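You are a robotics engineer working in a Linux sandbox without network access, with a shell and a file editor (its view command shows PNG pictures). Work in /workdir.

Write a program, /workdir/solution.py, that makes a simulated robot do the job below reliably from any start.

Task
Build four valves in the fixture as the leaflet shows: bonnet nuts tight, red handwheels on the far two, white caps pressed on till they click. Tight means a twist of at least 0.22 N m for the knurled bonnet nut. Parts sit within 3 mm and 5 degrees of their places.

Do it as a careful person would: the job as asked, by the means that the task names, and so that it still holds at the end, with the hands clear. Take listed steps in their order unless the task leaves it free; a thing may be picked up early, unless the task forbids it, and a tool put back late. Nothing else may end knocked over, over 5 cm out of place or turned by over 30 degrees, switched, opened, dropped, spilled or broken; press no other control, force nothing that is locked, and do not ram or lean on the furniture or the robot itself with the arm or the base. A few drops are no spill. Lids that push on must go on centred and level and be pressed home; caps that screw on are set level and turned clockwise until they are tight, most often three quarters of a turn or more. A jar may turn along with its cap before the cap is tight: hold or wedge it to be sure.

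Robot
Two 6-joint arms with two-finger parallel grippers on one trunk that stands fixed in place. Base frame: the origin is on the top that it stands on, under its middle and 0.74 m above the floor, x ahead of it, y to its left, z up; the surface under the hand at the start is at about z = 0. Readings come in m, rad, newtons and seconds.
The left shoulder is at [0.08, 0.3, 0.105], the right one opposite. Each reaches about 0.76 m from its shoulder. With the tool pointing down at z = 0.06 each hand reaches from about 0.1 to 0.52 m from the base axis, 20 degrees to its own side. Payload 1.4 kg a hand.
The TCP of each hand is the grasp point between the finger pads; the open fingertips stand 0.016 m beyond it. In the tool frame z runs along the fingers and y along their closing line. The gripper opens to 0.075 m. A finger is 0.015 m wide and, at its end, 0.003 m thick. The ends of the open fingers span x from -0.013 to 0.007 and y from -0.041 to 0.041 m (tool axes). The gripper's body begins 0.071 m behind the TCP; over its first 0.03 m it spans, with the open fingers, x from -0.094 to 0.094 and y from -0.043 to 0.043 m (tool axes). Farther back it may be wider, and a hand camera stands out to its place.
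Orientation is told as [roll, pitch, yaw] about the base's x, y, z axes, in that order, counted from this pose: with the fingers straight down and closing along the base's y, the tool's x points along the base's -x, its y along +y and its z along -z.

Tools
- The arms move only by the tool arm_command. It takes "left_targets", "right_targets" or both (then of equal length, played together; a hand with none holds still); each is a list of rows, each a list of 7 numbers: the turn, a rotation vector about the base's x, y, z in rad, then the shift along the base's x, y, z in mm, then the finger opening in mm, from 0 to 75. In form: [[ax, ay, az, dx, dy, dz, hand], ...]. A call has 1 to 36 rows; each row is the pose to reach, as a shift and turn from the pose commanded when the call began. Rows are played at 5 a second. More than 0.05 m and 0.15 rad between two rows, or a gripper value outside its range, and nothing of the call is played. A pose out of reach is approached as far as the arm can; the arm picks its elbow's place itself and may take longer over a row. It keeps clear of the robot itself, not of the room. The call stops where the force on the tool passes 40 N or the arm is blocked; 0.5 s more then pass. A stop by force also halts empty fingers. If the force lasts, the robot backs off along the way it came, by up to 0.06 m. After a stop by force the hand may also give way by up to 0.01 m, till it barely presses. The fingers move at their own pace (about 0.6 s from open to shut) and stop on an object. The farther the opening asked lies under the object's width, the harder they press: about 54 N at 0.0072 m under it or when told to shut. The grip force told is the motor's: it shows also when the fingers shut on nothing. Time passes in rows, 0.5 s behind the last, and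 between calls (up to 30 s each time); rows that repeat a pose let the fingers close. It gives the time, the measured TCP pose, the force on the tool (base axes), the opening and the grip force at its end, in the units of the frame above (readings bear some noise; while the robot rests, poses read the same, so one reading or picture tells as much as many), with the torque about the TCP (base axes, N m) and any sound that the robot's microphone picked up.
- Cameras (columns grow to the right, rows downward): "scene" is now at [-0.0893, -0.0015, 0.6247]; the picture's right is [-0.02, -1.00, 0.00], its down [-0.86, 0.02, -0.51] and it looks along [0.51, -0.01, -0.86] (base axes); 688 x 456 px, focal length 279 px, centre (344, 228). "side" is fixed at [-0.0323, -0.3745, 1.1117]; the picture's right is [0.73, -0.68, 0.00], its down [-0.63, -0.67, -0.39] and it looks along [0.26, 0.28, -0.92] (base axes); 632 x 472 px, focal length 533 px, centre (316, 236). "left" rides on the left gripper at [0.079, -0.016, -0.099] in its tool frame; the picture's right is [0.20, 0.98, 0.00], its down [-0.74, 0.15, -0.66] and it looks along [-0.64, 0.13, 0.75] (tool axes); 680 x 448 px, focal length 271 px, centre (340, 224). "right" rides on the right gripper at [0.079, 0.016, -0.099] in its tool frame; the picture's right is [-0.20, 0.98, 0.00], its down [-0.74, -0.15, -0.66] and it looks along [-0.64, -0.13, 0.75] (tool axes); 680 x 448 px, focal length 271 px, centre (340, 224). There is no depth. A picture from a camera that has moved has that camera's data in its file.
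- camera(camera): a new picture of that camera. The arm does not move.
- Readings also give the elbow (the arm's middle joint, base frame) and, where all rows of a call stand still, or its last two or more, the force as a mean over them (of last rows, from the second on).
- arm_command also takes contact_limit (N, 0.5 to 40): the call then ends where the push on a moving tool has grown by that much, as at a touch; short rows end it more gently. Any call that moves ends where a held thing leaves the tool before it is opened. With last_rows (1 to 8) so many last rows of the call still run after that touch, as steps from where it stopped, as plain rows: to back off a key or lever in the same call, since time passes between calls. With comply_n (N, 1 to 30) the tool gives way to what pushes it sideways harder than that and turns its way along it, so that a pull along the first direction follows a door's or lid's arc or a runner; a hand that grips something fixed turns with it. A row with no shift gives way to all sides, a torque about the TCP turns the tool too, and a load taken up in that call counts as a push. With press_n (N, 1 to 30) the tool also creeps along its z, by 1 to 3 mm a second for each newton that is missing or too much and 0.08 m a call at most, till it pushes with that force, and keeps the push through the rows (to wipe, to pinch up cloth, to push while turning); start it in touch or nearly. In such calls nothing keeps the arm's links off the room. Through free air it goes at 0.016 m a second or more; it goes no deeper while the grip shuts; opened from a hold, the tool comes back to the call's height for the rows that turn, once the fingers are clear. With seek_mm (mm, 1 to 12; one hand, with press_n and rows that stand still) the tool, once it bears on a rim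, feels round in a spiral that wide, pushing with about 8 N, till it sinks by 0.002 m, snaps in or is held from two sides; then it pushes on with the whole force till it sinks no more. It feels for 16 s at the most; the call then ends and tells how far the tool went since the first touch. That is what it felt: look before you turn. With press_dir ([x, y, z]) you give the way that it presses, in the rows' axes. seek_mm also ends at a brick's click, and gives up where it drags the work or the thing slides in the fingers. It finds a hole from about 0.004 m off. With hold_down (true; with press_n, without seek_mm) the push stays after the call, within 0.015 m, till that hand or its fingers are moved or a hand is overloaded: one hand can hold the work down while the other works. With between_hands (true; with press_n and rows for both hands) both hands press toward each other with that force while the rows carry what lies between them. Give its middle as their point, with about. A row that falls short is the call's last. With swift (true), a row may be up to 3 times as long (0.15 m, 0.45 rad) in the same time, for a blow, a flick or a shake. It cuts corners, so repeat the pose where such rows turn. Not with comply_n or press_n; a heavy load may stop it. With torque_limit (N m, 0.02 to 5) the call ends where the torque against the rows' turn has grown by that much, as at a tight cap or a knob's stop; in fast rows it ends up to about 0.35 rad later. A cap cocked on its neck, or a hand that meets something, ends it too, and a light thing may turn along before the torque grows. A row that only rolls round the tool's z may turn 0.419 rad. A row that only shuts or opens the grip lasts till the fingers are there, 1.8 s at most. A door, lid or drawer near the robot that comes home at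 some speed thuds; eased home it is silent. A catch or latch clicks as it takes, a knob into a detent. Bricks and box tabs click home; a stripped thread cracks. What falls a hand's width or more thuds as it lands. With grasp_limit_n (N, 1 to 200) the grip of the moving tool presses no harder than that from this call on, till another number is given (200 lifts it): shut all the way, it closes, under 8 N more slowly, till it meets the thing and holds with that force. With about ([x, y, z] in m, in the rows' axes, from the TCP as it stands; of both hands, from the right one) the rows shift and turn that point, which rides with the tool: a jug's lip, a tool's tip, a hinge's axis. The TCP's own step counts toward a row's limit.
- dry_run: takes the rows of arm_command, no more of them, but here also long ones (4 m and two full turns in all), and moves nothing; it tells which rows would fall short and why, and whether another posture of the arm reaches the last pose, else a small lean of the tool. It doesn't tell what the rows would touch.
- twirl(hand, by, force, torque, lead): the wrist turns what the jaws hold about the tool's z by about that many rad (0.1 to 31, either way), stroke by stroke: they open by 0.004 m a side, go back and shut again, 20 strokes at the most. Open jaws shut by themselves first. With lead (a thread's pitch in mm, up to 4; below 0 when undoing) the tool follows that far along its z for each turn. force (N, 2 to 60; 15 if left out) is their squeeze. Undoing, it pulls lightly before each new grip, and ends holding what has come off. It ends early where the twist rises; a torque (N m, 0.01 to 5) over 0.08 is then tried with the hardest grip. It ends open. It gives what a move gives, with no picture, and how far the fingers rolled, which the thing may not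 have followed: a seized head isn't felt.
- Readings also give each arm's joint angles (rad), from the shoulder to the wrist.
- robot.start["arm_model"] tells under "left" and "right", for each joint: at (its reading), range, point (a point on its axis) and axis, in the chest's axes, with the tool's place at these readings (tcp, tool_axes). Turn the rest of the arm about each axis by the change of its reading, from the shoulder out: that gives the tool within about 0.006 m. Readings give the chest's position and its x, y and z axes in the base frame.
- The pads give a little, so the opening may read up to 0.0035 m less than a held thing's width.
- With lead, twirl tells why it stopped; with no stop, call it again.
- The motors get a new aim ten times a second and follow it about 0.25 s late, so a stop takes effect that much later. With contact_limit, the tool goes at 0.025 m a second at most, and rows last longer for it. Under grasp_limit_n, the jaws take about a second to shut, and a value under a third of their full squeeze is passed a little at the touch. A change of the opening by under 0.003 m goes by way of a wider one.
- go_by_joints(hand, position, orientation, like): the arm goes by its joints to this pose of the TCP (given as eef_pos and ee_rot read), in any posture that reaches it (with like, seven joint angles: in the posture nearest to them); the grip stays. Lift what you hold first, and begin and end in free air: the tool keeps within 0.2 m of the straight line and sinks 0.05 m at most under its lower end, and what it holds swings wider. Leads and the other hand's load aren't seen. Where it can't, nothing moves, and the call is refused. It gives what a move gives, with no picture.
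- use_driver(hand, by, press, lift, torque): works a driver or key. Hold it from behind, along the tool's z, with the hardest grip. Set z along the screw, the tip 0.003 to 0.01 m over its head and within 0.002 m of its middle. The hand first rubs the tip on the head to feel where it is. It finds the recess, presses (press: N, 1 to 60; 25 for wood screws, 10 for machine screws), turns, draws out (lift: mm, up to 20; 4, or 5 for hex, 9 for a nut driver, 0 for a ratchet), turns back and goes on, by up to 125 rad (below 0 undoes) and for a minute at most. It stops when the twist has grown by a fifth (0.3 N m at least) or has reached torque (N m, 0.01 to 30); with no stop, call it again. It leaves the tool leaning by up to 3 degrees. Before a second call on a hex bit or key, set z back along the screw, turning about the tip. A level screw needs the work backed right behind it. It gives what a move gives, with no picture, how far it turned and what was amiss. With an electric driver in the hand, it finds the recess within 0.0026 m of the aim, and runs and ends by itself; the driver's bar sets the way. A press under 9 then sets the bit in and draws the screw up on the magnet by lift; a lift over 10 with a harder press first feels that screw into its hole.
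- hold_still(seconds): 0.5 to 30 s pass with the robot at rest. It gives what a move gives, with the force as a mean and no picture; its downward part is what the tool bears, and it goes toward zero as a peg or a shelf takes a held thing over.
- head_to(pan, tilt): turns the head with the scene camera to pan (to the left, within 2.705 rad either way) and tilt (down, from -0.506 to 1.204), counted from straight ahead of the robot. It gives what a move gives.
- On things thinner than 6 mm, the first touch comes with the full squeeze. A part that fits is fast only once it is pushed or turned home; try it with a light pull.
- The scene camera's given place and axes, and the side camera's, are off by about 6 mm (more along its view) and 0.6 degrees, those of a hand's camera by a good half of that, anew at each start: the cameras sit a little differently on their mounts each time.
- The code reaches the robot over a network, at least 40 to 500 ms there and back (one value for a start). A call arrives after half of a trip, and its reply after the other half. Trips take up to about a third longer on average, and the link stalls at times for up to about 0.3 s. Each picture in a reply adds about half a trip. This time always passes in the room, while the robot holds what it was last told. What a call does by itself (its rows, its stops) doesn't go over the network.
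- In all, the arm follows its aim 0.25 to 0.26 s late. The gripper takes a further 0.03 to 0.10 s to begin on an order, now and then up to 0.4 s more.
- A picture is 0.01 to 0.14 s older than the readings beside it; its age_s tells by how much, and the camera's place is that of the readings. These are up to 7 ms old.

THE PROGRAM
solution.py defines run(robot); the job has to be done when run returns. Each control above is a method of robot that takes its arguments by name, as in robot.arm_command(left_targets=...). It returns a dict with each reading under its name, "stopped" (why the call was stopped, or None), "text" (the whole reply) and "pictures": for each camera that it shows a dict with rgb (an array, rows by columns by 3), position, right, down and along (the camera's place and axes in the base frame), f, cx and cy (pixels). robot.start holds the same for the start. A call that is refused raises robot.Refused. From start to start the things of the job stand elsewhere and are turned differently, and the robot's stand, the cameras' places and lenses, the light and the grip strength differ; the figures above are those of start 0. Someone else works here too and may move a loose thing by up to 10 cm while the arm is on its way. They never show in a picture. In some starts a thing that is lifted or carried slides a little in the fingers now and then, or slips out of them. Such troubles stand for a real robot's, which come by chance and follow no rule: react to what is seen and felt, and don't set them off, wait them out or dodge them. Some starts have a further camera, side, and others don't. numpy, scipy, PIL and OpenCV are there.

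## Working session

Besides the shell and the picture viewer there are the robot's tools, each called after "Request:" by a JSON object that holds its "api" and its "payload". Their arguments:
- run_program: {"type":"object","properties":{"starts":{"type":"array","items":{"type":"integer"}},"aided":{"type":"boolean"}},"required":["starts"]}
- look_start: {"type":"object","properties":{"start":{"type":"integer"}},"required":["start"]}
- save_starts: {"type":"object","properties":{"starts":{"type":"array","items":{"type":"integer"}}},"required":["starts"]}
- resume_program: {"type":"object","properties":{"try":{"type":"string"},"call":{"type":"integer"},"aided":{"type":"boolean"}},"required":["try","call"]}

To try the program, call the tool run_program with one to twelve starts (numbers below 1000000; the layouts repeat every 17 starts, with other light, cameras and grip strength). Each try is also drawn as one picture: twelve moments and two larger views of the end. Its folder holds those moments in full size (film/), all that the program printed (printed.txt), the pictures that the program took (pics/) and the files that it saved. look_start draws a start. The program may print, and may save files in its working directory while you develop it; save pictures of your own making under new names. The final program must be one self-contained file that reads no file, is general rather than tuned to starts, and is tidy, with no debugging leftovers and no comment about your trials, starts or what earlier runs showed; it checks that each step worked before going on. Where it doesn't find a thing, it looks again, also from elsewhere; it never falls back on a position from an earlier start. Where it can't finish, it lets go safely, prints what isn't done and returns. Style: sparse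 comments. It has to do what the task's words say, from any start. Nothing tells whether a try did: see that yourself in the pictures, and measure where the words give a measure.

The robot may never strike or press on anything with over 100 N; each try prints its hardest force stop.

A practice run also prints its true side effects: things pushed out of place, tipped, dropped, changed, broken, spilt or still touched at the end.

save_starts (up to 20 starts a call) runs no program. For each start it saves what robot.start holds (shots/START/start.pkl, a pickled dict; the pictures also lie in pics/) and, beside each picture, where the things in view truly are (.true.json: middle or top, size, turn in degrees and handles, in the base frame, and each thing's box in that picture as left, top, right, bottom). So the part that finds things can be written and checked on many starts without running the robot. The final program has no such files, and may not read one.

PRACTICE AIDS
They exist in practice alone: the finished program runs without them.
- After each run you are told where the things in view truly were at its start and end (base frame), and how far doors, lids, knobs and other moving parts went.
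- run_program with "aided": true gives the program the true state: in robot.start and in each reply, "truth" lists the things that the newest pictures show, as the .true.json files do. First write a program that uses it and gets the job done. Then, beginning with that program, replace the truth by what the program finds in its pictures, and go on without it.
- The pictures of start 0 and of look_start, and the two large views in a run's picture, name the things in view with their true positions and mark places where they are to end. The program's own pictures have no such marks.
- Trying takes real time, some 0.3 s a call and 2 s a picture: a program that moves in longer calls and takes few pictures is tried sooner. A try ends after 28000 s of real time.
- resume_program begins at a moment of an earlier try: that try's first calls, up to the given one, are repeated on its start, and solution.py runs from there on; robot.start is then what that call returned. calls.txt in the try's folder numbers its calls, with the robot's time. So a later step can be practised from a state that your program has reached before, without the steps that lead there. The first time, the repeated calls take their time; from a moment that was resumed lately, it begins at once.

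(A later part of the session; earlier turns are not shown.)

View /workdir/tmp/m1.png

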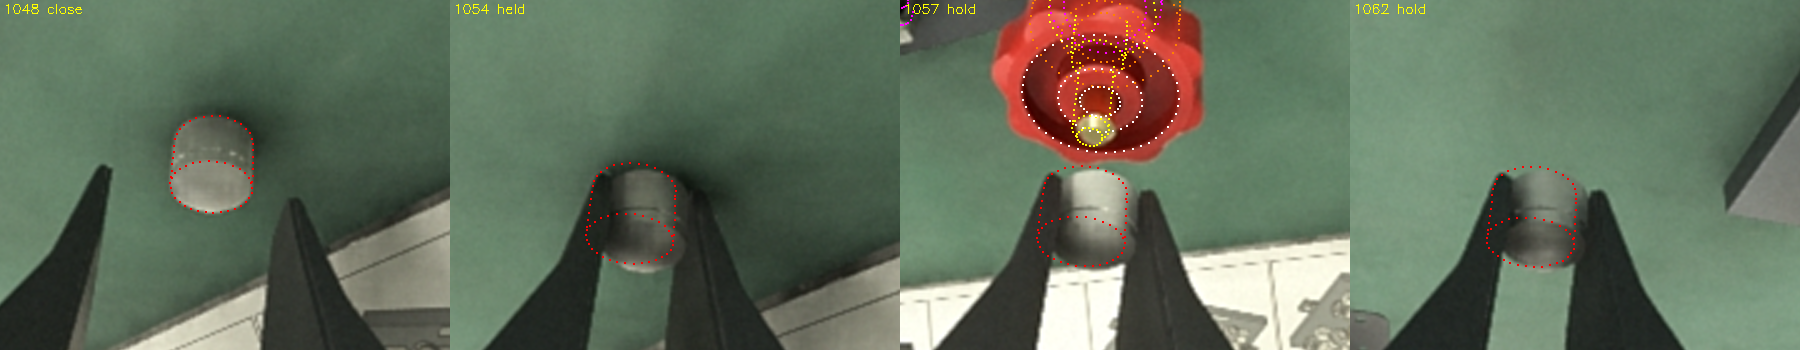

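View /workdir/tmp/m.png

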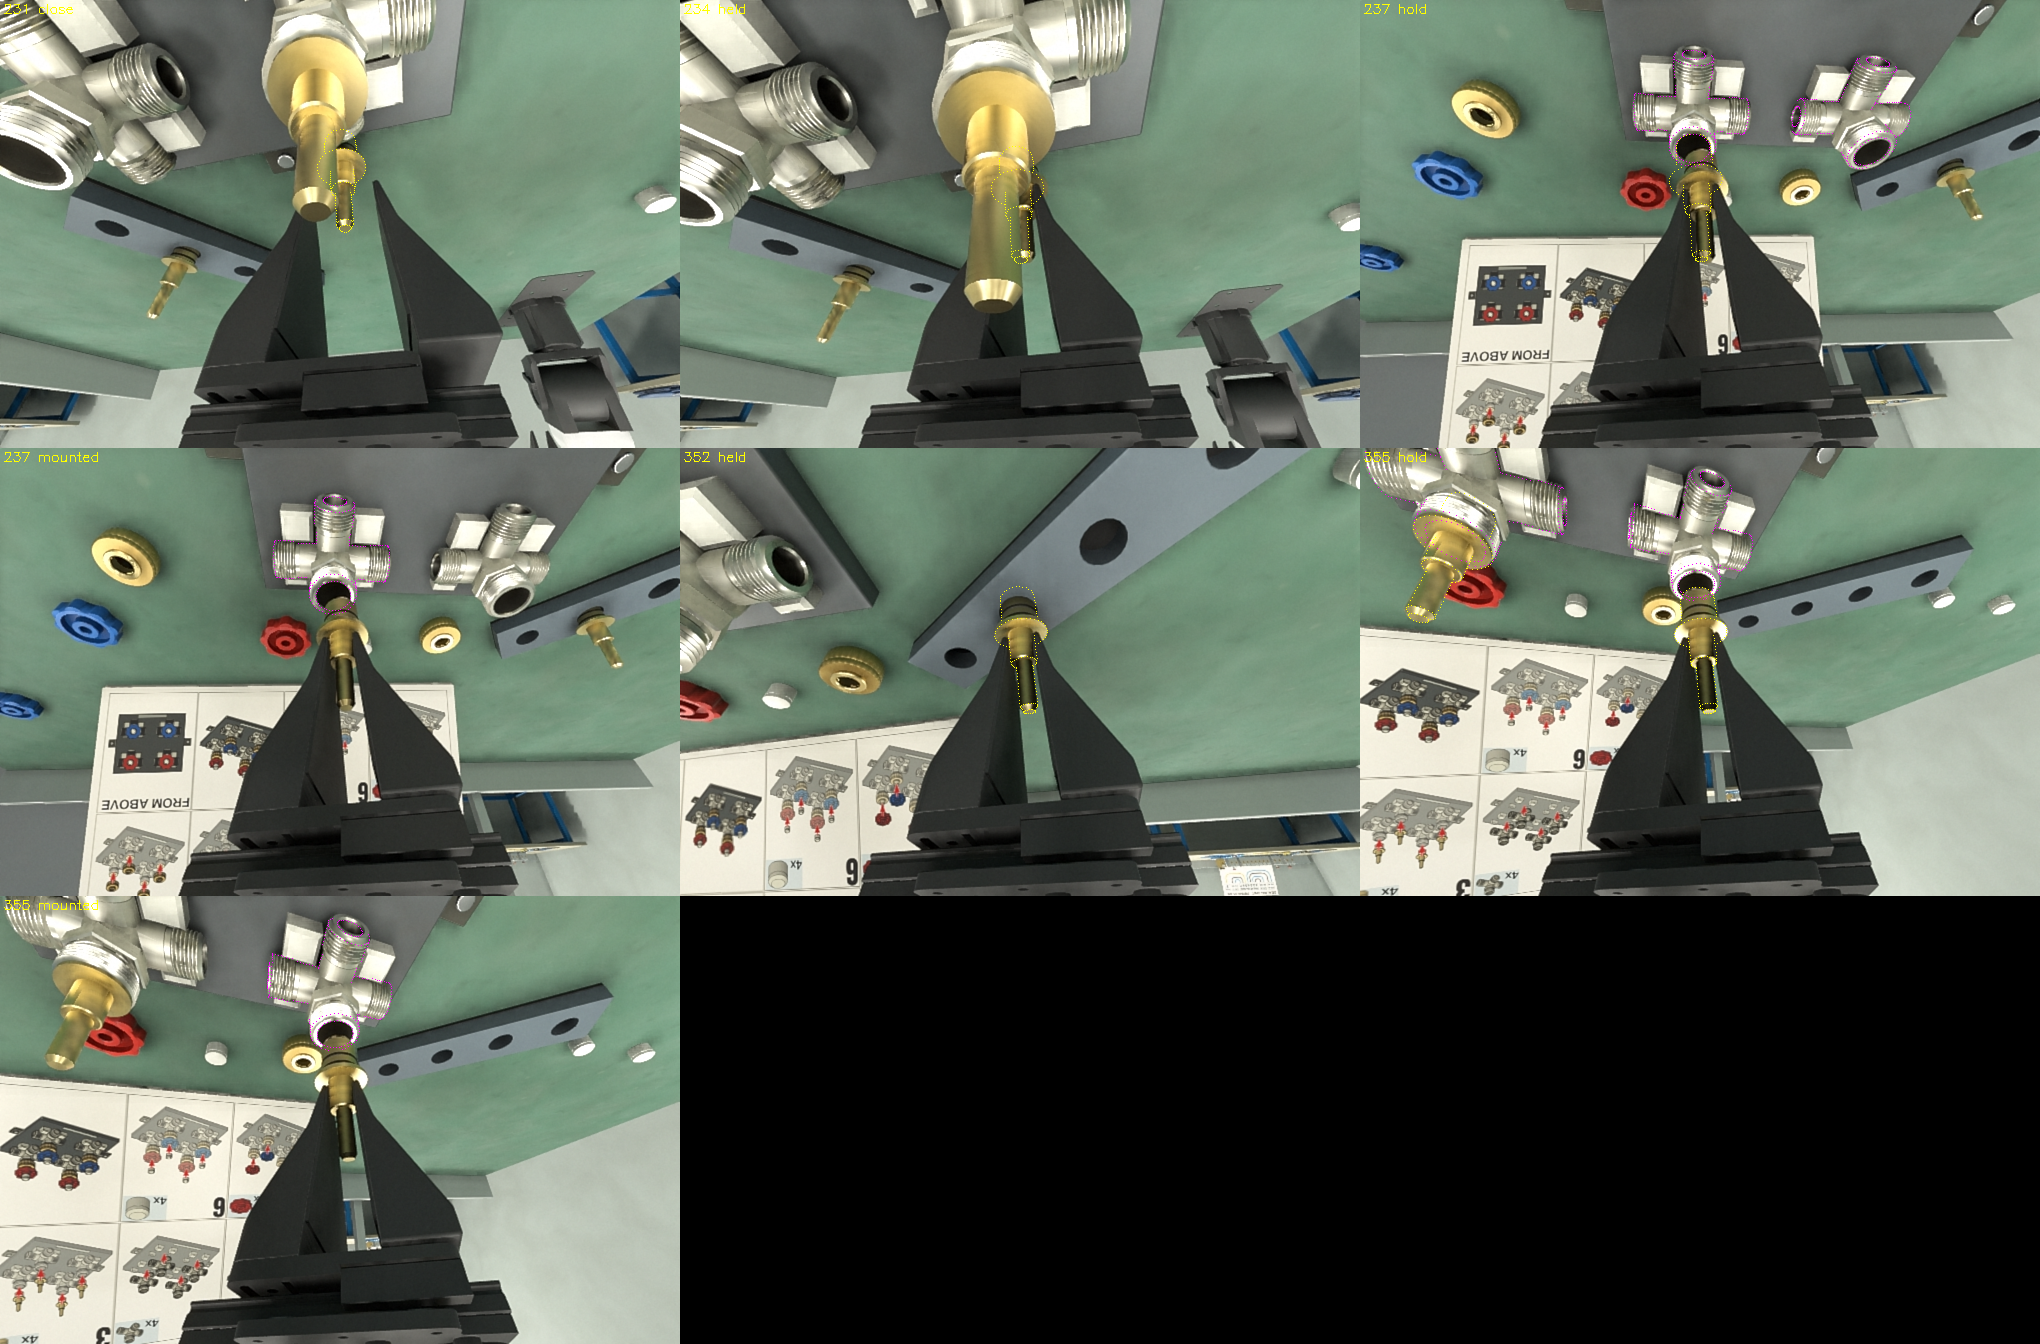

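```bash
cd /workdir; ls; wc -l src/*; cat src/a_kin.py src/b_vis.py
```

```text
build.py
crop.py
lib
mont.py
pics
runs
shots
show.py
snaps.py
solution.py
src
start0
tmp
  134 src/a_kin.py
  317 src/b_vis.py
  338 src/c_bench.py
  317 src/d_arm.py
  106 src/e_survey.py
  188 src/f_plan.py
  300 src/g_job.py
  152 src/h_main.py
 1852 total
"""Builds four three-way valves in the fixture: bodies, spindles, bonnet nuts, handwheels, caps."""
import contextlib
import functools
import itertools
import re

import cv2
import numpy as np
from scipy.optimize import least_squares
from scipy.spatial.transform import Rotation

from dbg import dbg, snap, checkpoint  # DEV
VERBOSE = False  # DEV
cv2.setNumThreads(1)

# ---------------------------------------------------------------- geometry and kinematics

UP = np.array([0.0, 0.0, 1.0])
DOWN = np.diag([-1.0, 1.0, -1.0])
BASES = {"left": np.array([0.06, 0.3, 0.105]), "right": np.array([0.06, -0.3, 0.105])}
LINKS = np.array([[0.02, 0, 0], [0, 0, 0.264], [0.245, 0, 0.06], [0, 0, -0.074], [0, 0, 0], [-0.044, 0, -0.1663]])
AXES = np.eye(3)[[2, 1, 1, 1, 0, 2]]
LOW = np.array([-2.58, -1.536, -1.536, -3.107, -1.536, -2.059])
HIGH = np.array([2.58, 2.059, 1.483, -0.035, 1.536, 2.059])


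def unit(v):
    return v / np.maximum(np.linalg.norm(v, axis=-1, keepdims=True), 1e-12)


def turn(vector):
    return Rotation.from_rotvec(vector).as_matrix()


def turn_of(matrix):
    return Rotation.from_matrix(matrix).as_rotvec()


def rot_z(angle):
    c, s = np.cos(angle), np.sin(angle)
    return np.array([[c, -s, 0], [s, c, 0], [0, 0, 1.0]])


def rot_y(angle):
    c, s = np.cos(angle), np.sin(angle)
    return np.array([[c, 0, s], [0, 1.0, 0], [-s, 0, c]])


def pose(R=np.eye(3), p=(0, 0, 0)):
    T = np.eye(4)
    T[:3, :3], T[:3, 3] = R, p
    return T


def poses(R, p):
    T = np.tile(np.eye(4), (len(R), 1, 1))
    T[:, :3, :3], T[:, :3, 3] = R, p
    return T


def inv(T):
    return pose(T[:3, :3].T, -T[:3, :3].T @ T[:3, 3])


def apply(T, points):
    return np.asarray(points) @ T[:3, :3].T + T[:3, 3]


def placed(many, points):
    return points @ many[:, :3, :3].transpose(0, 2, 1) + many[:, None, :3, 3]


def lifted(T, height):
    return pose(p=UP * height) @ T


def moved(T, twist, pivot):
    R = turn(twist[:3])
    return pose(R, pivot - R @ pivot + twist[3:]) @ T


def tipped(tilt, side):
    """The orientation of a part that has tipped over by the tilt toward one of its sides."""
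    return rot_y(tilt) @ rot_z(-side)


def tilt_of(T):
    return np.arccos(np.clip(T[2, 2], -1, 1))


def heading(v):
    return np.arctan2(v[1], v[0])


def gap(a, b):
    return np.linalg.norm(np.asarray(a)[..., :2] - np.asarray(b)[..., :2], axis=-1)


def between(A, B, count):
    change, shift = turn_of(B[:3, :3] @ A[:3, :3].T), B[:3, 3] - A[:3, 3]
    return [pose(turn(change * t) @ A[:3, :3], A[:3, 3] + shift * t) for t in np.arange(1, count + 1) / count]


def chain(side, postures):
    """Tool poses and joint places for rows of joint angles."""
    R, points = np.eye(3), [np.tile(BASES[side], (len(postures), 1))]
    for angles, axis, link in zip(np.transpose(postures), AXES, LINKS):
        R = R @ turn(angles[:, None] * axis)
        points.append(points[-1] + R @ link)
    return poses(R @ DOWN, points[-1]), np.stack(points, 1)


def inverse(side, T):
    """Joint angles, elbow up, for one or many tool poses; NaN beyond the arm's length."""
    R = T[..., :3, :3] @ DOWN
    w = T[..., :3, 3] - R @ LINKS[5] - BASES[side]
    q1 = np.arctan2(w[..., 1], w[..., 0])
    c, s = np.cos(q1)[..., None], np.sin(q1)[..., None]
    outward, sideways = c * R[..., 0, :] + s * R[..., 1, :], c * R[..., 1, :] - s * R[..., 0, :]
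    pitch = np.arctan2(outward[..., 2], R[..., 2, 2])
    x = np.hypot(w[..., 0], w[..., 1]) - 0.02 + 0.074 * np.sin(pitch)
    z = w[..., 2] + 0.074 * np.cos(pitch)
    upper, fore, span = 0.264, np.hypot(0.245, 0.06), np.hypot(x, z)
    span = np.where((span > 0.08) & (span < upper + fore), span, np.nan)
    q2 = np.arctan2(x, z) - np.arccos((upper ** 2 + span ** 2 - fore ** 2) / (2 * upper * span))
    q3 = np.arctan2(x - upper * np.sin(q2), z - upper * np.cos(q2)) - np.arctan2(0.245, 0.06) - q2
    return np.stack([q1, q2, q3, pitch - q2 - q3, -np.arcsin(np.clip(sideways[..., 2], -1, 1)),
                     np.arctan2(sideways[..., 0], sideways[..., 1])], -1)


def slack(q):
    """How far a posture keeps from the joints' ends and from the stretched elbow (rad)."""
    ends = np.minimum(q - LOW, HIGH - q).min(-1)
    return np.nan_to_num(np.minimum(ends, (q[..., 2] + 1.15) / 4), nan=-1.0)


# ---------------------------------------------------------------- models of the fixture, the parts and the hand

PLATE_TOP = 0.0142
NESTS = np.array([[0.048, 0.055], [0.048, -0.055], [-0.048, 0.055], [-0.048, -0.055]])
PLATE = np.array([[-0.1029, -0.1041, 0], [0.0794, 0.1041, PLATE_TOP]])
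LABEL = np.array([[-0.1, -0.048, PLATE_TOP], [-0.085, 0.048, PLATE_TOP]])
LUGS = np.array([[-0.026, -0.126, 0], [0.003, 0.126, 0.008]])
BLOCKS = np.array([[[x + cx - dx, y + s * cy - dy, PLATE_TOP], [x + cx + dx, y + s * cy + dy, PLATE_TOP + 0.011]]
                   for x, y in NESTS for s in (-1, 1)
                   for cx, cy, dx, dy in ((-0.02115, 0.02165, 0.00887, 0.00936), (0.0158, 0.0235, 0.0035, 0.0085))])
FINGER = np.array([[-24.8, 0, -8.1], [-5.8, 0, 15.3], [4.9, 0.1, 15.6], [5.8, 2.6, 15.7], [6.5, 7.2, -12.6],
                   [7.9, 23.3, -54.8]]) / 1000


def corners(box):
    return np.array(list(itertools.product(*np.transpose(box))))


def points_along(a, b, count, sign):
    """Edge rows: point, tangent, and +1 or -1 if the left side is brighter or darker (0: unknown)."""
    a, b = np.asarray(a), np.asarray(b)
    return np.c_[np.linspace(a, b, count + 2)[1:-1], np.tile([*unit(b - a), sign], (count, 1))]


def all_block_edges():
    """Edge rows, each with a face that must look at the eye and one that must look away."""
    rows, normals = [], np.array([[0, 1, 0], [-1, 0, 0], [0, -1, 0], [1, 0, 0], [0, 1, 0]])
    for (x0, y0, z0), (x1, y1, z1) in BLOCKS:
        ring = [(x1, y1), (x0, y1), (x0, y0), (x1, y0), (x1, y1)]
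        for a, b, face, following in zip(ring, ring[1:], normals, normals[1:]):
            count = 5 if gap(a, b) > 0.012 else 2
            for start, end, n, front, back in (((*a, z1), (*b, z1), count, UP, -UP), ((*a, z0), (*b, z0), count, face, -UP),
                                               ((*b, z0), (*b, z1), 2, face, following), ((*b, z1), (*b, z0), 2, following, face)):
                rows.append(np.c_[points_along(start, end, n, 1), np.tile([*front, *back], (n, 1))])
    return np.vstack(rows)


BLOCK_EDGES = all_block_edges()


def block_edges(eye):
    toward = eye - BLOCK_EDGES[:, :3]
    return BLOCK_EDGES[((toward * BLOCK_EDGES[:, 7:10]).sum(1) > 0) & ((toward * BLOCK_EDGES[:, 10:]).sum(1) < 0)]


def open_finger_edges(width):
    outlines = [((FINGER + [0, width / 2, 0]) * [1, s, 1], s) for s in (1, -1)]
    return np.vstack([points_along(a, b, count, s) for outline, s in outlines
                      for a, b, count in zip(outline, outline[1:], (14, 5, 2, 10, 12))])


def hand_hulls(width):
    tip = np.vstack([FINGER[:5], [[0.0065, 0, -0.0126], [-0.028, 0.007, -0.0126], [-0.0058, 0.0026, 0.0153]]])
    root = np.vstack([corners([[-0.028, 0, -0.0126], [0.0065, 0.0072, -0.0126]]),
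                      corners([[-0.07, 0, -0.075], [0.008, 0.027, -0.06]])])
    rail = corners([[-0.094, -0.05 - width / 4, -0.15], [0.01, 0.05 + width / 4, -0.06]])
    return [(hull + [0, width / 2, 0]) * [1, s, 1] for hull in (tip, root) for s in (1, -1)] + [rail]


def hand_balls(width, camera):
    """Balls (x, y, z, radius) in the tool frame that fill the fingers, the gripper and its camera."""
    finger = [(x, y, z, y) for y, z, xs in ((1.6, 14.2, (-6, -1, 4.5)), (2.4, 6, (-12, -4, 4)), (3.2, -4, (-20, -8, 3)),
                                            (4.5, -16, (-28, -13, 2)), (7.5, -30, (-36, -18, 0)),
                                            (11, -47, (-46, -25, -3)), (14, -66, (-60, -33, -6))) for x in xs]
    finger = np.array(finger) / 1000 + [0, width / 2, 0, 0]
    body = [(x, y, -88, 17) for x in (-77, -44, -10) for y in (-32, 0, 32)] + [(-90, y, -75, 4) for y in (-36, 36)]
    body += [(-44, 0, z, 42) for z in (-125, -166)] + [(35, 0, -125, 22), (86, 1000 * camera[1], -108, 27)]
    return np.vstack([finger, finger * [1, -1, 1, 1], np.array(body) / 1000])


class Shape:
    """A part, in mm: cylinders (axis, radius, from, to); circular marks (axis, radius, height, contrast sign); grips
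    (axis, place on it, diameter), the usual one first; the ways it lies when fallen (tilt, side; degrees); and for a
    flat part the face that is hollow (its height, a radius in the hollow, one beside it)."""

    def __init__(self, cylinders, marks, grips, falls, hollow=None):
        self.cylinders = [(np.roll(np.eye(3), 2 - axis, 0), r / 1000, a / 1000, b / 1000) for axis, r, a, b in cylinders]
        self.marks = np.vstack([self.circle(np.roll(np.eye(3), 2 - axis, 0), r / 1000, z / 1000, sign, 16 + 4 * int(r / 2))
                                for axis, r, z, sign in marks])
        self.grips = [(np.eye(3)[axis], place / 1000, width / 1000) for axis, place, width in grips]
        _, self.grip, self.width = self.grips[0]
        self.falls, self.hollow = np.radians(falls), hollow and [size / 1000 for size in hollow]
        self.round = all(cylinder[0] == 2 for cylinder in cylinders)
        self.hulls = [np.vstack([self.circle(A, r, z, 0, 20)[:, :3] for z in (a, b)]) for A, r, a, b in self.cylinders]
        self.points = np.vstack(self.hulls)
        self.foot, self.top = self.points[:, 2].min(), self.points[:, 2].max()
        self.middle, self.radius = UP * (self.foot + self.top) / 2, gap(self.points, (0, 0)).max()

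    @staticmethod
    def circle(A, radius, z, sign, count):
        angles = np.arange(count) * 2 * np.pi / count
        c, s = np.cos(angles), np.sin(angles)
        return np.c_[np.c_[radius * c, radius * s, z + 0 * c] @ A, np.c_[-s, c, 0 * c] @ A, sign + 0 * c]

    def hides(self, points, eye):
        hidden = np.zeros(len(points), bool)
        for A, radius, z0, z1 in self.cylinders:
            p, d = points @ A.T, unit(eye - points) @ A.T + 1e-9
            a, b = (d[:, :2] ** 2).sum(1), (p[:, :2] * d[:, :2]).sum(1)
            half = np.sqrt(np.maximum(b ** 2 - a * ((p[:, :2] ** 2).sum(1) - (radius - 1e-4) ** 2), 0))
            ends = np.sort((np.array([z0 + 1e-4, z1 - 1e-4]) - p[:, 2:]) / d[:, 2:], 1)
            enter, leave = np.maximum((-b - half) / a, ends[:, 0]), np.minimum((-b + half) / a, ends[:, 1])
            hidden |= leave > np.maximum(enter, 0)
        return hidden

    def edges(self, eye):
        rows = [self.marks]
        for A, radius, z0, z1 in self.cylinders:
            x, y, _ = A @ eye
            if np.hypot(x, y) > 2 * radius and z1 - z0 > 0.012 and radius < 0.02:
                for s in (1, -1):
                    angle = np.arctan2(y, x) + s * np.arccos(radius / np.hypot(x, y))
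                    side = radius * (np.cos(angle) * A[0] + np.sin(angle) * A[1])
                    rows.append(points_along(side + z0 * A[2], side + z1 * A[2], int((z1 - z0) / 0.0018), 0))
        rows = np.vstack(rows)
        return rows[~self.hides(rows[:, :3], eye)]

    def distance(self, points):
        nearest = np.inf
        for A, radius, z0, z1 in self.cylinders:
            p = points @ A.T
            out, over = np.hypot(p[..., 0], p[..., 1]) - radius, np.maximum(z0 - p[..., 2], p[..., 2] - z1)
            nearest = np.minimum(nearest, np.hypot(np.maximum(out, 0), np.maximum(over, 0)) + np.minimum(np.maximum(out, over), 0))
        return nearest

    def resting(self, R, place, level=0.0):
        """The pose with this orientation whose middle is over the place and that touches the level."""
        return pose(R, [*(place[:2] - (R @ self.middle)[:2]), level - (self.points @ R[2]).min()])


PIPE = Shape([(0, 10.55, 14, 23), (0, 11.5, 23, 36.2), (0, 10.3, 36.2, 37.5)], [(0, 6.7, 37.5, -1), (0, 11.5, 36.2, 0)], [(0, 30, 23)], [])
WHEEL = Shape([(2, 22, 0, 13.1), (2, 9.3, 13.1, 13.9)],
              [(2, 17.2, 13.1, -1), (2, 9.3, 13.9, 1), (2, 4.4, 13.9, -1), (2, 4.4, 0, 1), (2, 9.3, 0, 0), (2, 17.2, 0, 0)],
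              [(2, 12, 45)], [(90, 0)], (13.1, 13, 7))
SHAPES = {
    "body": Shape([(1, 10.55, -24, 24), (1, 11.5, -36.8, -24), (1, 11.5, 24, 36.8), (1, 10.3, -38.1, -36.8), (1, 10.3, 36.8, 38.1),
                   (0, 10.55, -22.5, 0), (0, 11.5, -35.5, -22.5), (0, 10.3, -36.8, -35.5), (2, 6, -12.4, -9), (2, 12.5, 4.5, 16.4),
                   (2, 15, 16.4, 24.5), (2, 13.9, 24.5, 37.4), (2, 12.8, 37.4, 38.6)],
                  [(1, 6.7, -38.1, 1), (1, 6.7, 38.1, -1), (0, 6.7, -36.8, 1), (2, 10.2, 38.6, -1), (2, 10.2, 38.6, -1),
                   (1, 11.5, -36.8, 0), (1, 11.5, 36.8, 0), (0, 11.5, -35.5, 0), (2, 13.9, 37.4, 0)],
                  [(2, 34, 28), (0, -30, 23), (1, -29, 23), (1, 29, 23)], [(46, 0), (82, 0), (122, 135), (122, -135)]),
    "spindle": Shape([(2, 9.1, 0, 21.5), (2, 13.1, 21.5, 23.6), (2, 6.3, 23.6, 40), (2, 3.9, 40, 61.6), (2, 2.7, 61.6, 64)],
                     [(2, 9.1, 0.7, 0), (2, 13.1, 23.6, 0), (2, 6.0, 40, 0), (2, 3.9, 61.6, 0), (2, 2.7, 64, 0)],
                     [(2, 37, 12.6)], [(78, 0), (103, 0)]),
    "nut": Shape([(2, 17.9, 0, 15.3), (2, 10.8, 15.3, 18)],
                 [(2, 17.9, 15.3, 0), (2, 10.2, 18, 0), (2, 7.1, 18, 0), (2, 14.3, 0, 0), (2, 17.6, 0, 0)],
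                 [(2, 12.5, 36.5)], [(90, 0)], (0, 13, 16)),
    "red wheel": WHEEL,
    "blue wheel": WHEEL,
    "cap": Shape([(2, 7.5, 0, 1), (2, 8.5, 1, 13.2), (2, 3, 13.2, 14.4)], [(2, 8.5, 13.2, 0), (2, 8.5, 1, 0), (2, 4.2, 0, 1)],
                 [(2, 13, 17)], [(90, 0)], (0, 2.5, 6)),
}

# ---------------------------------------------------------------- pictures


def sample(image, pixels, how=cv2.INTER_LINEAR):
    pixels = np.clip(pixels, -9999, 9999).astype(np.float32)
    if pixels.ndim == 2:
        return sample(image, pixels[None], how)[0] if len(pixels) else image[0, :0]
    return cv2.remap(image, pixels[..., 0], pixels[..., 1], how)


def disc(radius):
    return cv2.getStructuringElement(cv2.MORPH_ELLIPSE, (2 * radius + 1,) * 2)


def grid(reach, step, axes=np.eye(3)[:2]):
    ticks = np.arange(-round(reach / step), round(reach / step) + 1) * step
    return np.array(list(itertools.product(ticks, repeat=len(axes)))) @ axes


class View:
    def __init__(self, picture):
        self.rgb = np.ascontiguousarray(picture["rgb"])
        self.f, self.centre = picture["f"], np.array([picture["cx"], picture["cy"]]) - 0.5
        axes = np.array([picture["right"], picture["down"], picture["along"]]).T
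        self.T = pose(turn(turn_of(axes)), picture["position"])
        self.soft = cv2.GaussianBlur(self.rgb.astype(np.float32), (0, 0), 0.7)
        light = np.log(cv2.GaussianBlur(self.soft, (0, 0), 1.0) + 20)
        self.slopes = [cv2.Sobel(light, -1, 1, 0) / 8, cv2.Sobel(light, -1, 0, 1) / 8]
        self.free = np.zeros(self.rgb.shape[:2], np.uint8)
        self.free[3:-3, 3:-3] = 1

    def project(self, points):
        local = (points - self.T[:3, 3]) @ self.T[:3, :3]
        return local[..., :2] / np.maximum(local[..., 2:], 0.004) * self.f + self.centre

    def on_level(self, pixels, z):
        flat = (np.asarray(pixels, float) - self.centre) / self.f
        rays = np.concatenate([flat, np.ones_like(flat[..., :1])], -1) @ self.T[:3, :3].T
        return self.T[:3, 3] + rays * (z - self.T[2, 3]) / np.minimum(rays[..., 2:], -0.01)

    def cover(self, hulls, grow=0):
        mask = np.zeros_like(self.free)
        for hull in hulls:
            depth = (hull - self.T[:3, 3]) @ self.T[:3, 2] - 0.02
            front = depth > 0
            if front.any():
                share = depth[front, None] / (depth[front, None] - depth[~front])
                cuts = hull[front, None] + share[..., None] * (hull[~front] - hull[front, None])
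                pixels = self.project(np.vstack([hull[front], cuts.reshape(-1, 3)]))
                cv2.fillConvexPoly(mask, cv2.convexHull((pixels * 16).astype(np.int32)), 1, shift=4)
        return cv2.dilate(mask, disc(grow)) if grow else mask

    def without(self, hulls, grow=3):
        return self.free & (1 - self.cover(hulls, grow))

    def colours(self):
        """Masks by hue, measured against the green mat so that a colour cast cancels."""
        light = np.log(cv2.GaussianBlur(self.soft, (0, 0), 0.6) + 8)
        red, blue = light[..., 0] - light[..., 1], light[..., 2] - light[..., 1]
        green = (red < -0.1) & (blue < 0) & (red + blue < -0.28) & (red + blue > -0.55)
        mat = [np.median(c[green][::7]) for c in (red, blue, light[..., 1])] if green.sum() > 3000 else (-0.24, -0.14, 4.8)
        red, blue, bright = red - mat[0], blue - mat[1], light.min(2) - mat[2]
        masks = {"red": (red > 0.65) & (blue > -0.2), "blue": (blue > 0.38) & (red < 0.02)}
        masks["mat"] = (red + 0.4 * blue < 0.11) & (np.abs(blue) < 0.15) & (bright > -1.3)
        masks["brass"] = (red - blue > 0.3) & (blue < -0.07) & (red > 0.07) & ~masks["red"]
        glint = (bright > 0.25) & (blue < 0.6 * red) & ~masks["mat"]
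        for _ in range(8):
            masks["brass"] |= glint & (cv2.dilate(masks["brass"].astype(np.uint8), disc(1)) > 0)
        coloured = cv2.dilate((masks["red"] | masks["blue"] | masks["brass"]).astype(np.uint8), disc(2)) > 0
        masks["grey"] = ~(masks["mat"] | coloured)
        masks["white"], masks["dark"] = masks["grey"] & (bright > 0.1), bright < -0.7
        masks["slate"] = masks["grey"] & (blue - 0.4 * red > 0.06)
        masks["pale"], mirrored = masks["grey"].copy(), (red + 0.4 * blue > 0.055) & ~coloured
        for _ in range(int(1 / self.T[2, 3])):
            masks["pale"] |= mirrored & (cv2.dilate(masks["pale"].astype(np.uint8), disc(1)) > 0)
        return {name: mask.astype(np.uint8) for name, mask in masks.items()}

    def plain(self, mask):
        """Wide areas of a mask without contrast, such as the bare table, the plate and the rack."""
        light = cv2.GaussianBlur(self.soft.mean(2), (0, 0), 1.2) + 30
        calm = cv2.dilate(light, disc(2)) < 1.1 * cv2.erode(light, disc(2))
        _, labels, stats, _ = cv2.connectedComponentsWithStats(cv2.erode(mask & calm, disc(1)), connectivity=4)
        wide = np.r_[False, stats[1:, 4] > (0.025 * self.f / self.T[2, 3]) ** 2]
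        return cv2.dilate(wide[labels].astype(np.uint8), disc(5))


def shown_edges(view, edges, T, free):
    rows = edges(apply(inv(T), view.T[:3, 3]))
    points = apply(T, rows[:, :3])
    pixels = view.project(points)
    along = unit(view.project(points + rows[:, 3:6] @ T[:3, :3].T * 1e-5) - pixels)
    keep = sample(free, pixels, cv2.INTER_NEAREST) > 0
    return points[keep], pixels[keep], (along[:, ::-1] * [1, -1])[keep], rows[keep, 6]


def best_shift(view, edges, T, shifts, free):
    """The model's pose under the shift that lays most of its edges on edges of the picture, and that share."""
    points, _, normals, signs = shown_edges(view, edges, T, np.ones_like(free))
    if len(points) < 10:
        return T, 0.0
    step = 1 + len(points) // 200
    pixels, (nx, ny), signs = view.project(points[::step] + shifts[:, None]), normals[::step].T[:, :, None], signs[::step]
    gx, gy = (sample(slope, pixels) for slope in view.slopes)
    across = gx * nx + gy * ny
    strength = np.where(signs == 0, (across ** 2).sum(2), np.maximum(across.sum(2) * signs, 0) ** 2 / 3)
    match = (strength / ((gx ** 2 + gy ** 2).sum(2) + 0.04 ** 2)) ** 2
    seen = sample(free, pixels, cv2.INTER_NEAREST)
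    scores = (match * seen).sum(1) / (seen.sum(1) + 0.1 * seen.shape[1])
    return pose(p=shifts[scores.argmax()]) @ T, scores.max()


def nearest_edges(view, pixels, normals, signs, reach):
    """Offset along each normal to the likeliest edge of the picture, and that edge's contrast."""
    steps = np.arange(-reach - 0.75, reach + 0.76, 0.25)
    profile = sample(view.soft, pixels[:, None] + normals[:, None] * steps[:, None], cv2.INTER_CUBIC)
    jump = profile[:, 4:] - profile[:, :-4]
    strength = np.where(signs[:, None] == 0, np.linalg.norm(jump, axis=2), jump.sum(2) * signs[:, None] / 3 ** 0.5)
    before, here, after, steps = strength[:, :-2], strength[:, 1:-1], strength[:, 2:], steps[3:-3]
    peaks = np.where((here >= before) & (here > after) & (here > 4), here, 0)
    k = (np.arange(len(pixels)), (np.sqrt(peaks) * np.exp(-0.5 * (steps / reach) ** 2)).argmax(1))
    bend = np.minimum(before[k] - 2 * here[k] + after[k], -1e-6)
    return steps[k[1]] + 0.25 * np.clip(0.5 * (before[k] - after[k]) / bend, -1, 1), peaks[k]


def fit_edges(view, edges, expected, spread, free, start=None, pivot=None, reaches=(4, 3, 2, 1.5, 1.5)):
    """The pose near the expected one (spread: turn and shift about the pivot) that lays a model's edges on the
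    picture's, with the share and the number of edge points that fit."""
    pivot = expected[:3, 3] if pivot is None else pivot
    change = np.eye(4) if start is None else start @ inv(expected)
    twist, prior = np.r_[turn_of(change[:3, :3]), apply(change, pivot) - pivot], np.diag(1 / np.square(spread))
    for reach in reaches:
        points, pixels, normals, signs = shown_edges(view, edges, moved(expected, twist, pivot), free)
        if len(points) < 10:
            return expected, 0.0, 0
        offsets, contrast = nearest_edges(view, pixels, normals, signs, reach)
        slope = ((view.project(points + np.eye(3)[:, None] * 1e-5) - pixels) * normals).sum(2).T / 1e-5
        J, step = np.c_[np.cross(points - pivot - twist[3:], slope), slope], np.zeros(6)
        for scale in np.geomspace(reach, max(0.45, reach / 4), 5):
            weights = 2 * contrast ** 2 / (contrast ** 2 + 12.0 ** 2) / (1 + ((offsets - J @ step) / scale) ** 2) ** 2
            step = np.linalg.solve(J.T @ (J * weights[:, None]) + prior, J.T @ (weights * offsets) - prior @ twist)
        twist = np.r_[turn_of(turn(step[:3]) @ turn(twist[:3])), twist[3:] + step[3:]]
    good = (np.abs(offsets - J @ step) < 0.7) & (contrast > 5)
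    return moved(expected, twist, pivot), good.mean(), good.sum()


def find_pattern(view, image, boxes, surround):
    """Where, seen from above, the image is highest on the boxes' tops and low round them; and how well that matches."""
    cell = 0.003
    xs, ys = np.arange(-0.1, 0.8, cell), np.arange(-0.85, 0.85, cell)
    level = np.full((len(xs), len(ys)), 0.75 * boxes[0, 1, 2] + 0.25 * boxes[0, 0, 2])
    plan = sample(image.astype(np.float32), view.project(np.stack([*np.meshgrid(xs, ys, indexing="ij"), level], -1)))
    plan += np.random.default_rng(0).normal(0, 0.02, plan.shape).astype(np.float32) - cv2.GaussianBlur(plan, (0, 0), surround)
    patch, best = grid(40 * cell, cell, np.eye(2)).reshape(81, 81, 1, 2), (None, -1.0)
    for yaw in np.radians(np.arange(-90, 91, 3.0)):
        local = patch @ rot_z(yaw)[:2, :2]
        pattern = ((local > boxes[:, 0, :2] - 0.001) & (local < boxes[:, 1, :2] + 0.001)).all(3).any(2).astype(np.float32)
        pattern = cv2.GaussianBlur(pattern, (0, 0), 0.7) - cv2.GaussianBlur(pattern, (0, 0), surround)
        _, score, _, (j, i) = cv2.minMaxLoc(cv2.matchTemplate(plan, pattern, cv2.TM_CCOEFF_NORMED))
        if score > best[1]:
            best = pose(rot_z(yaw), [xs[i + 40], ys[j + 40], 0]), score
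    return best
```

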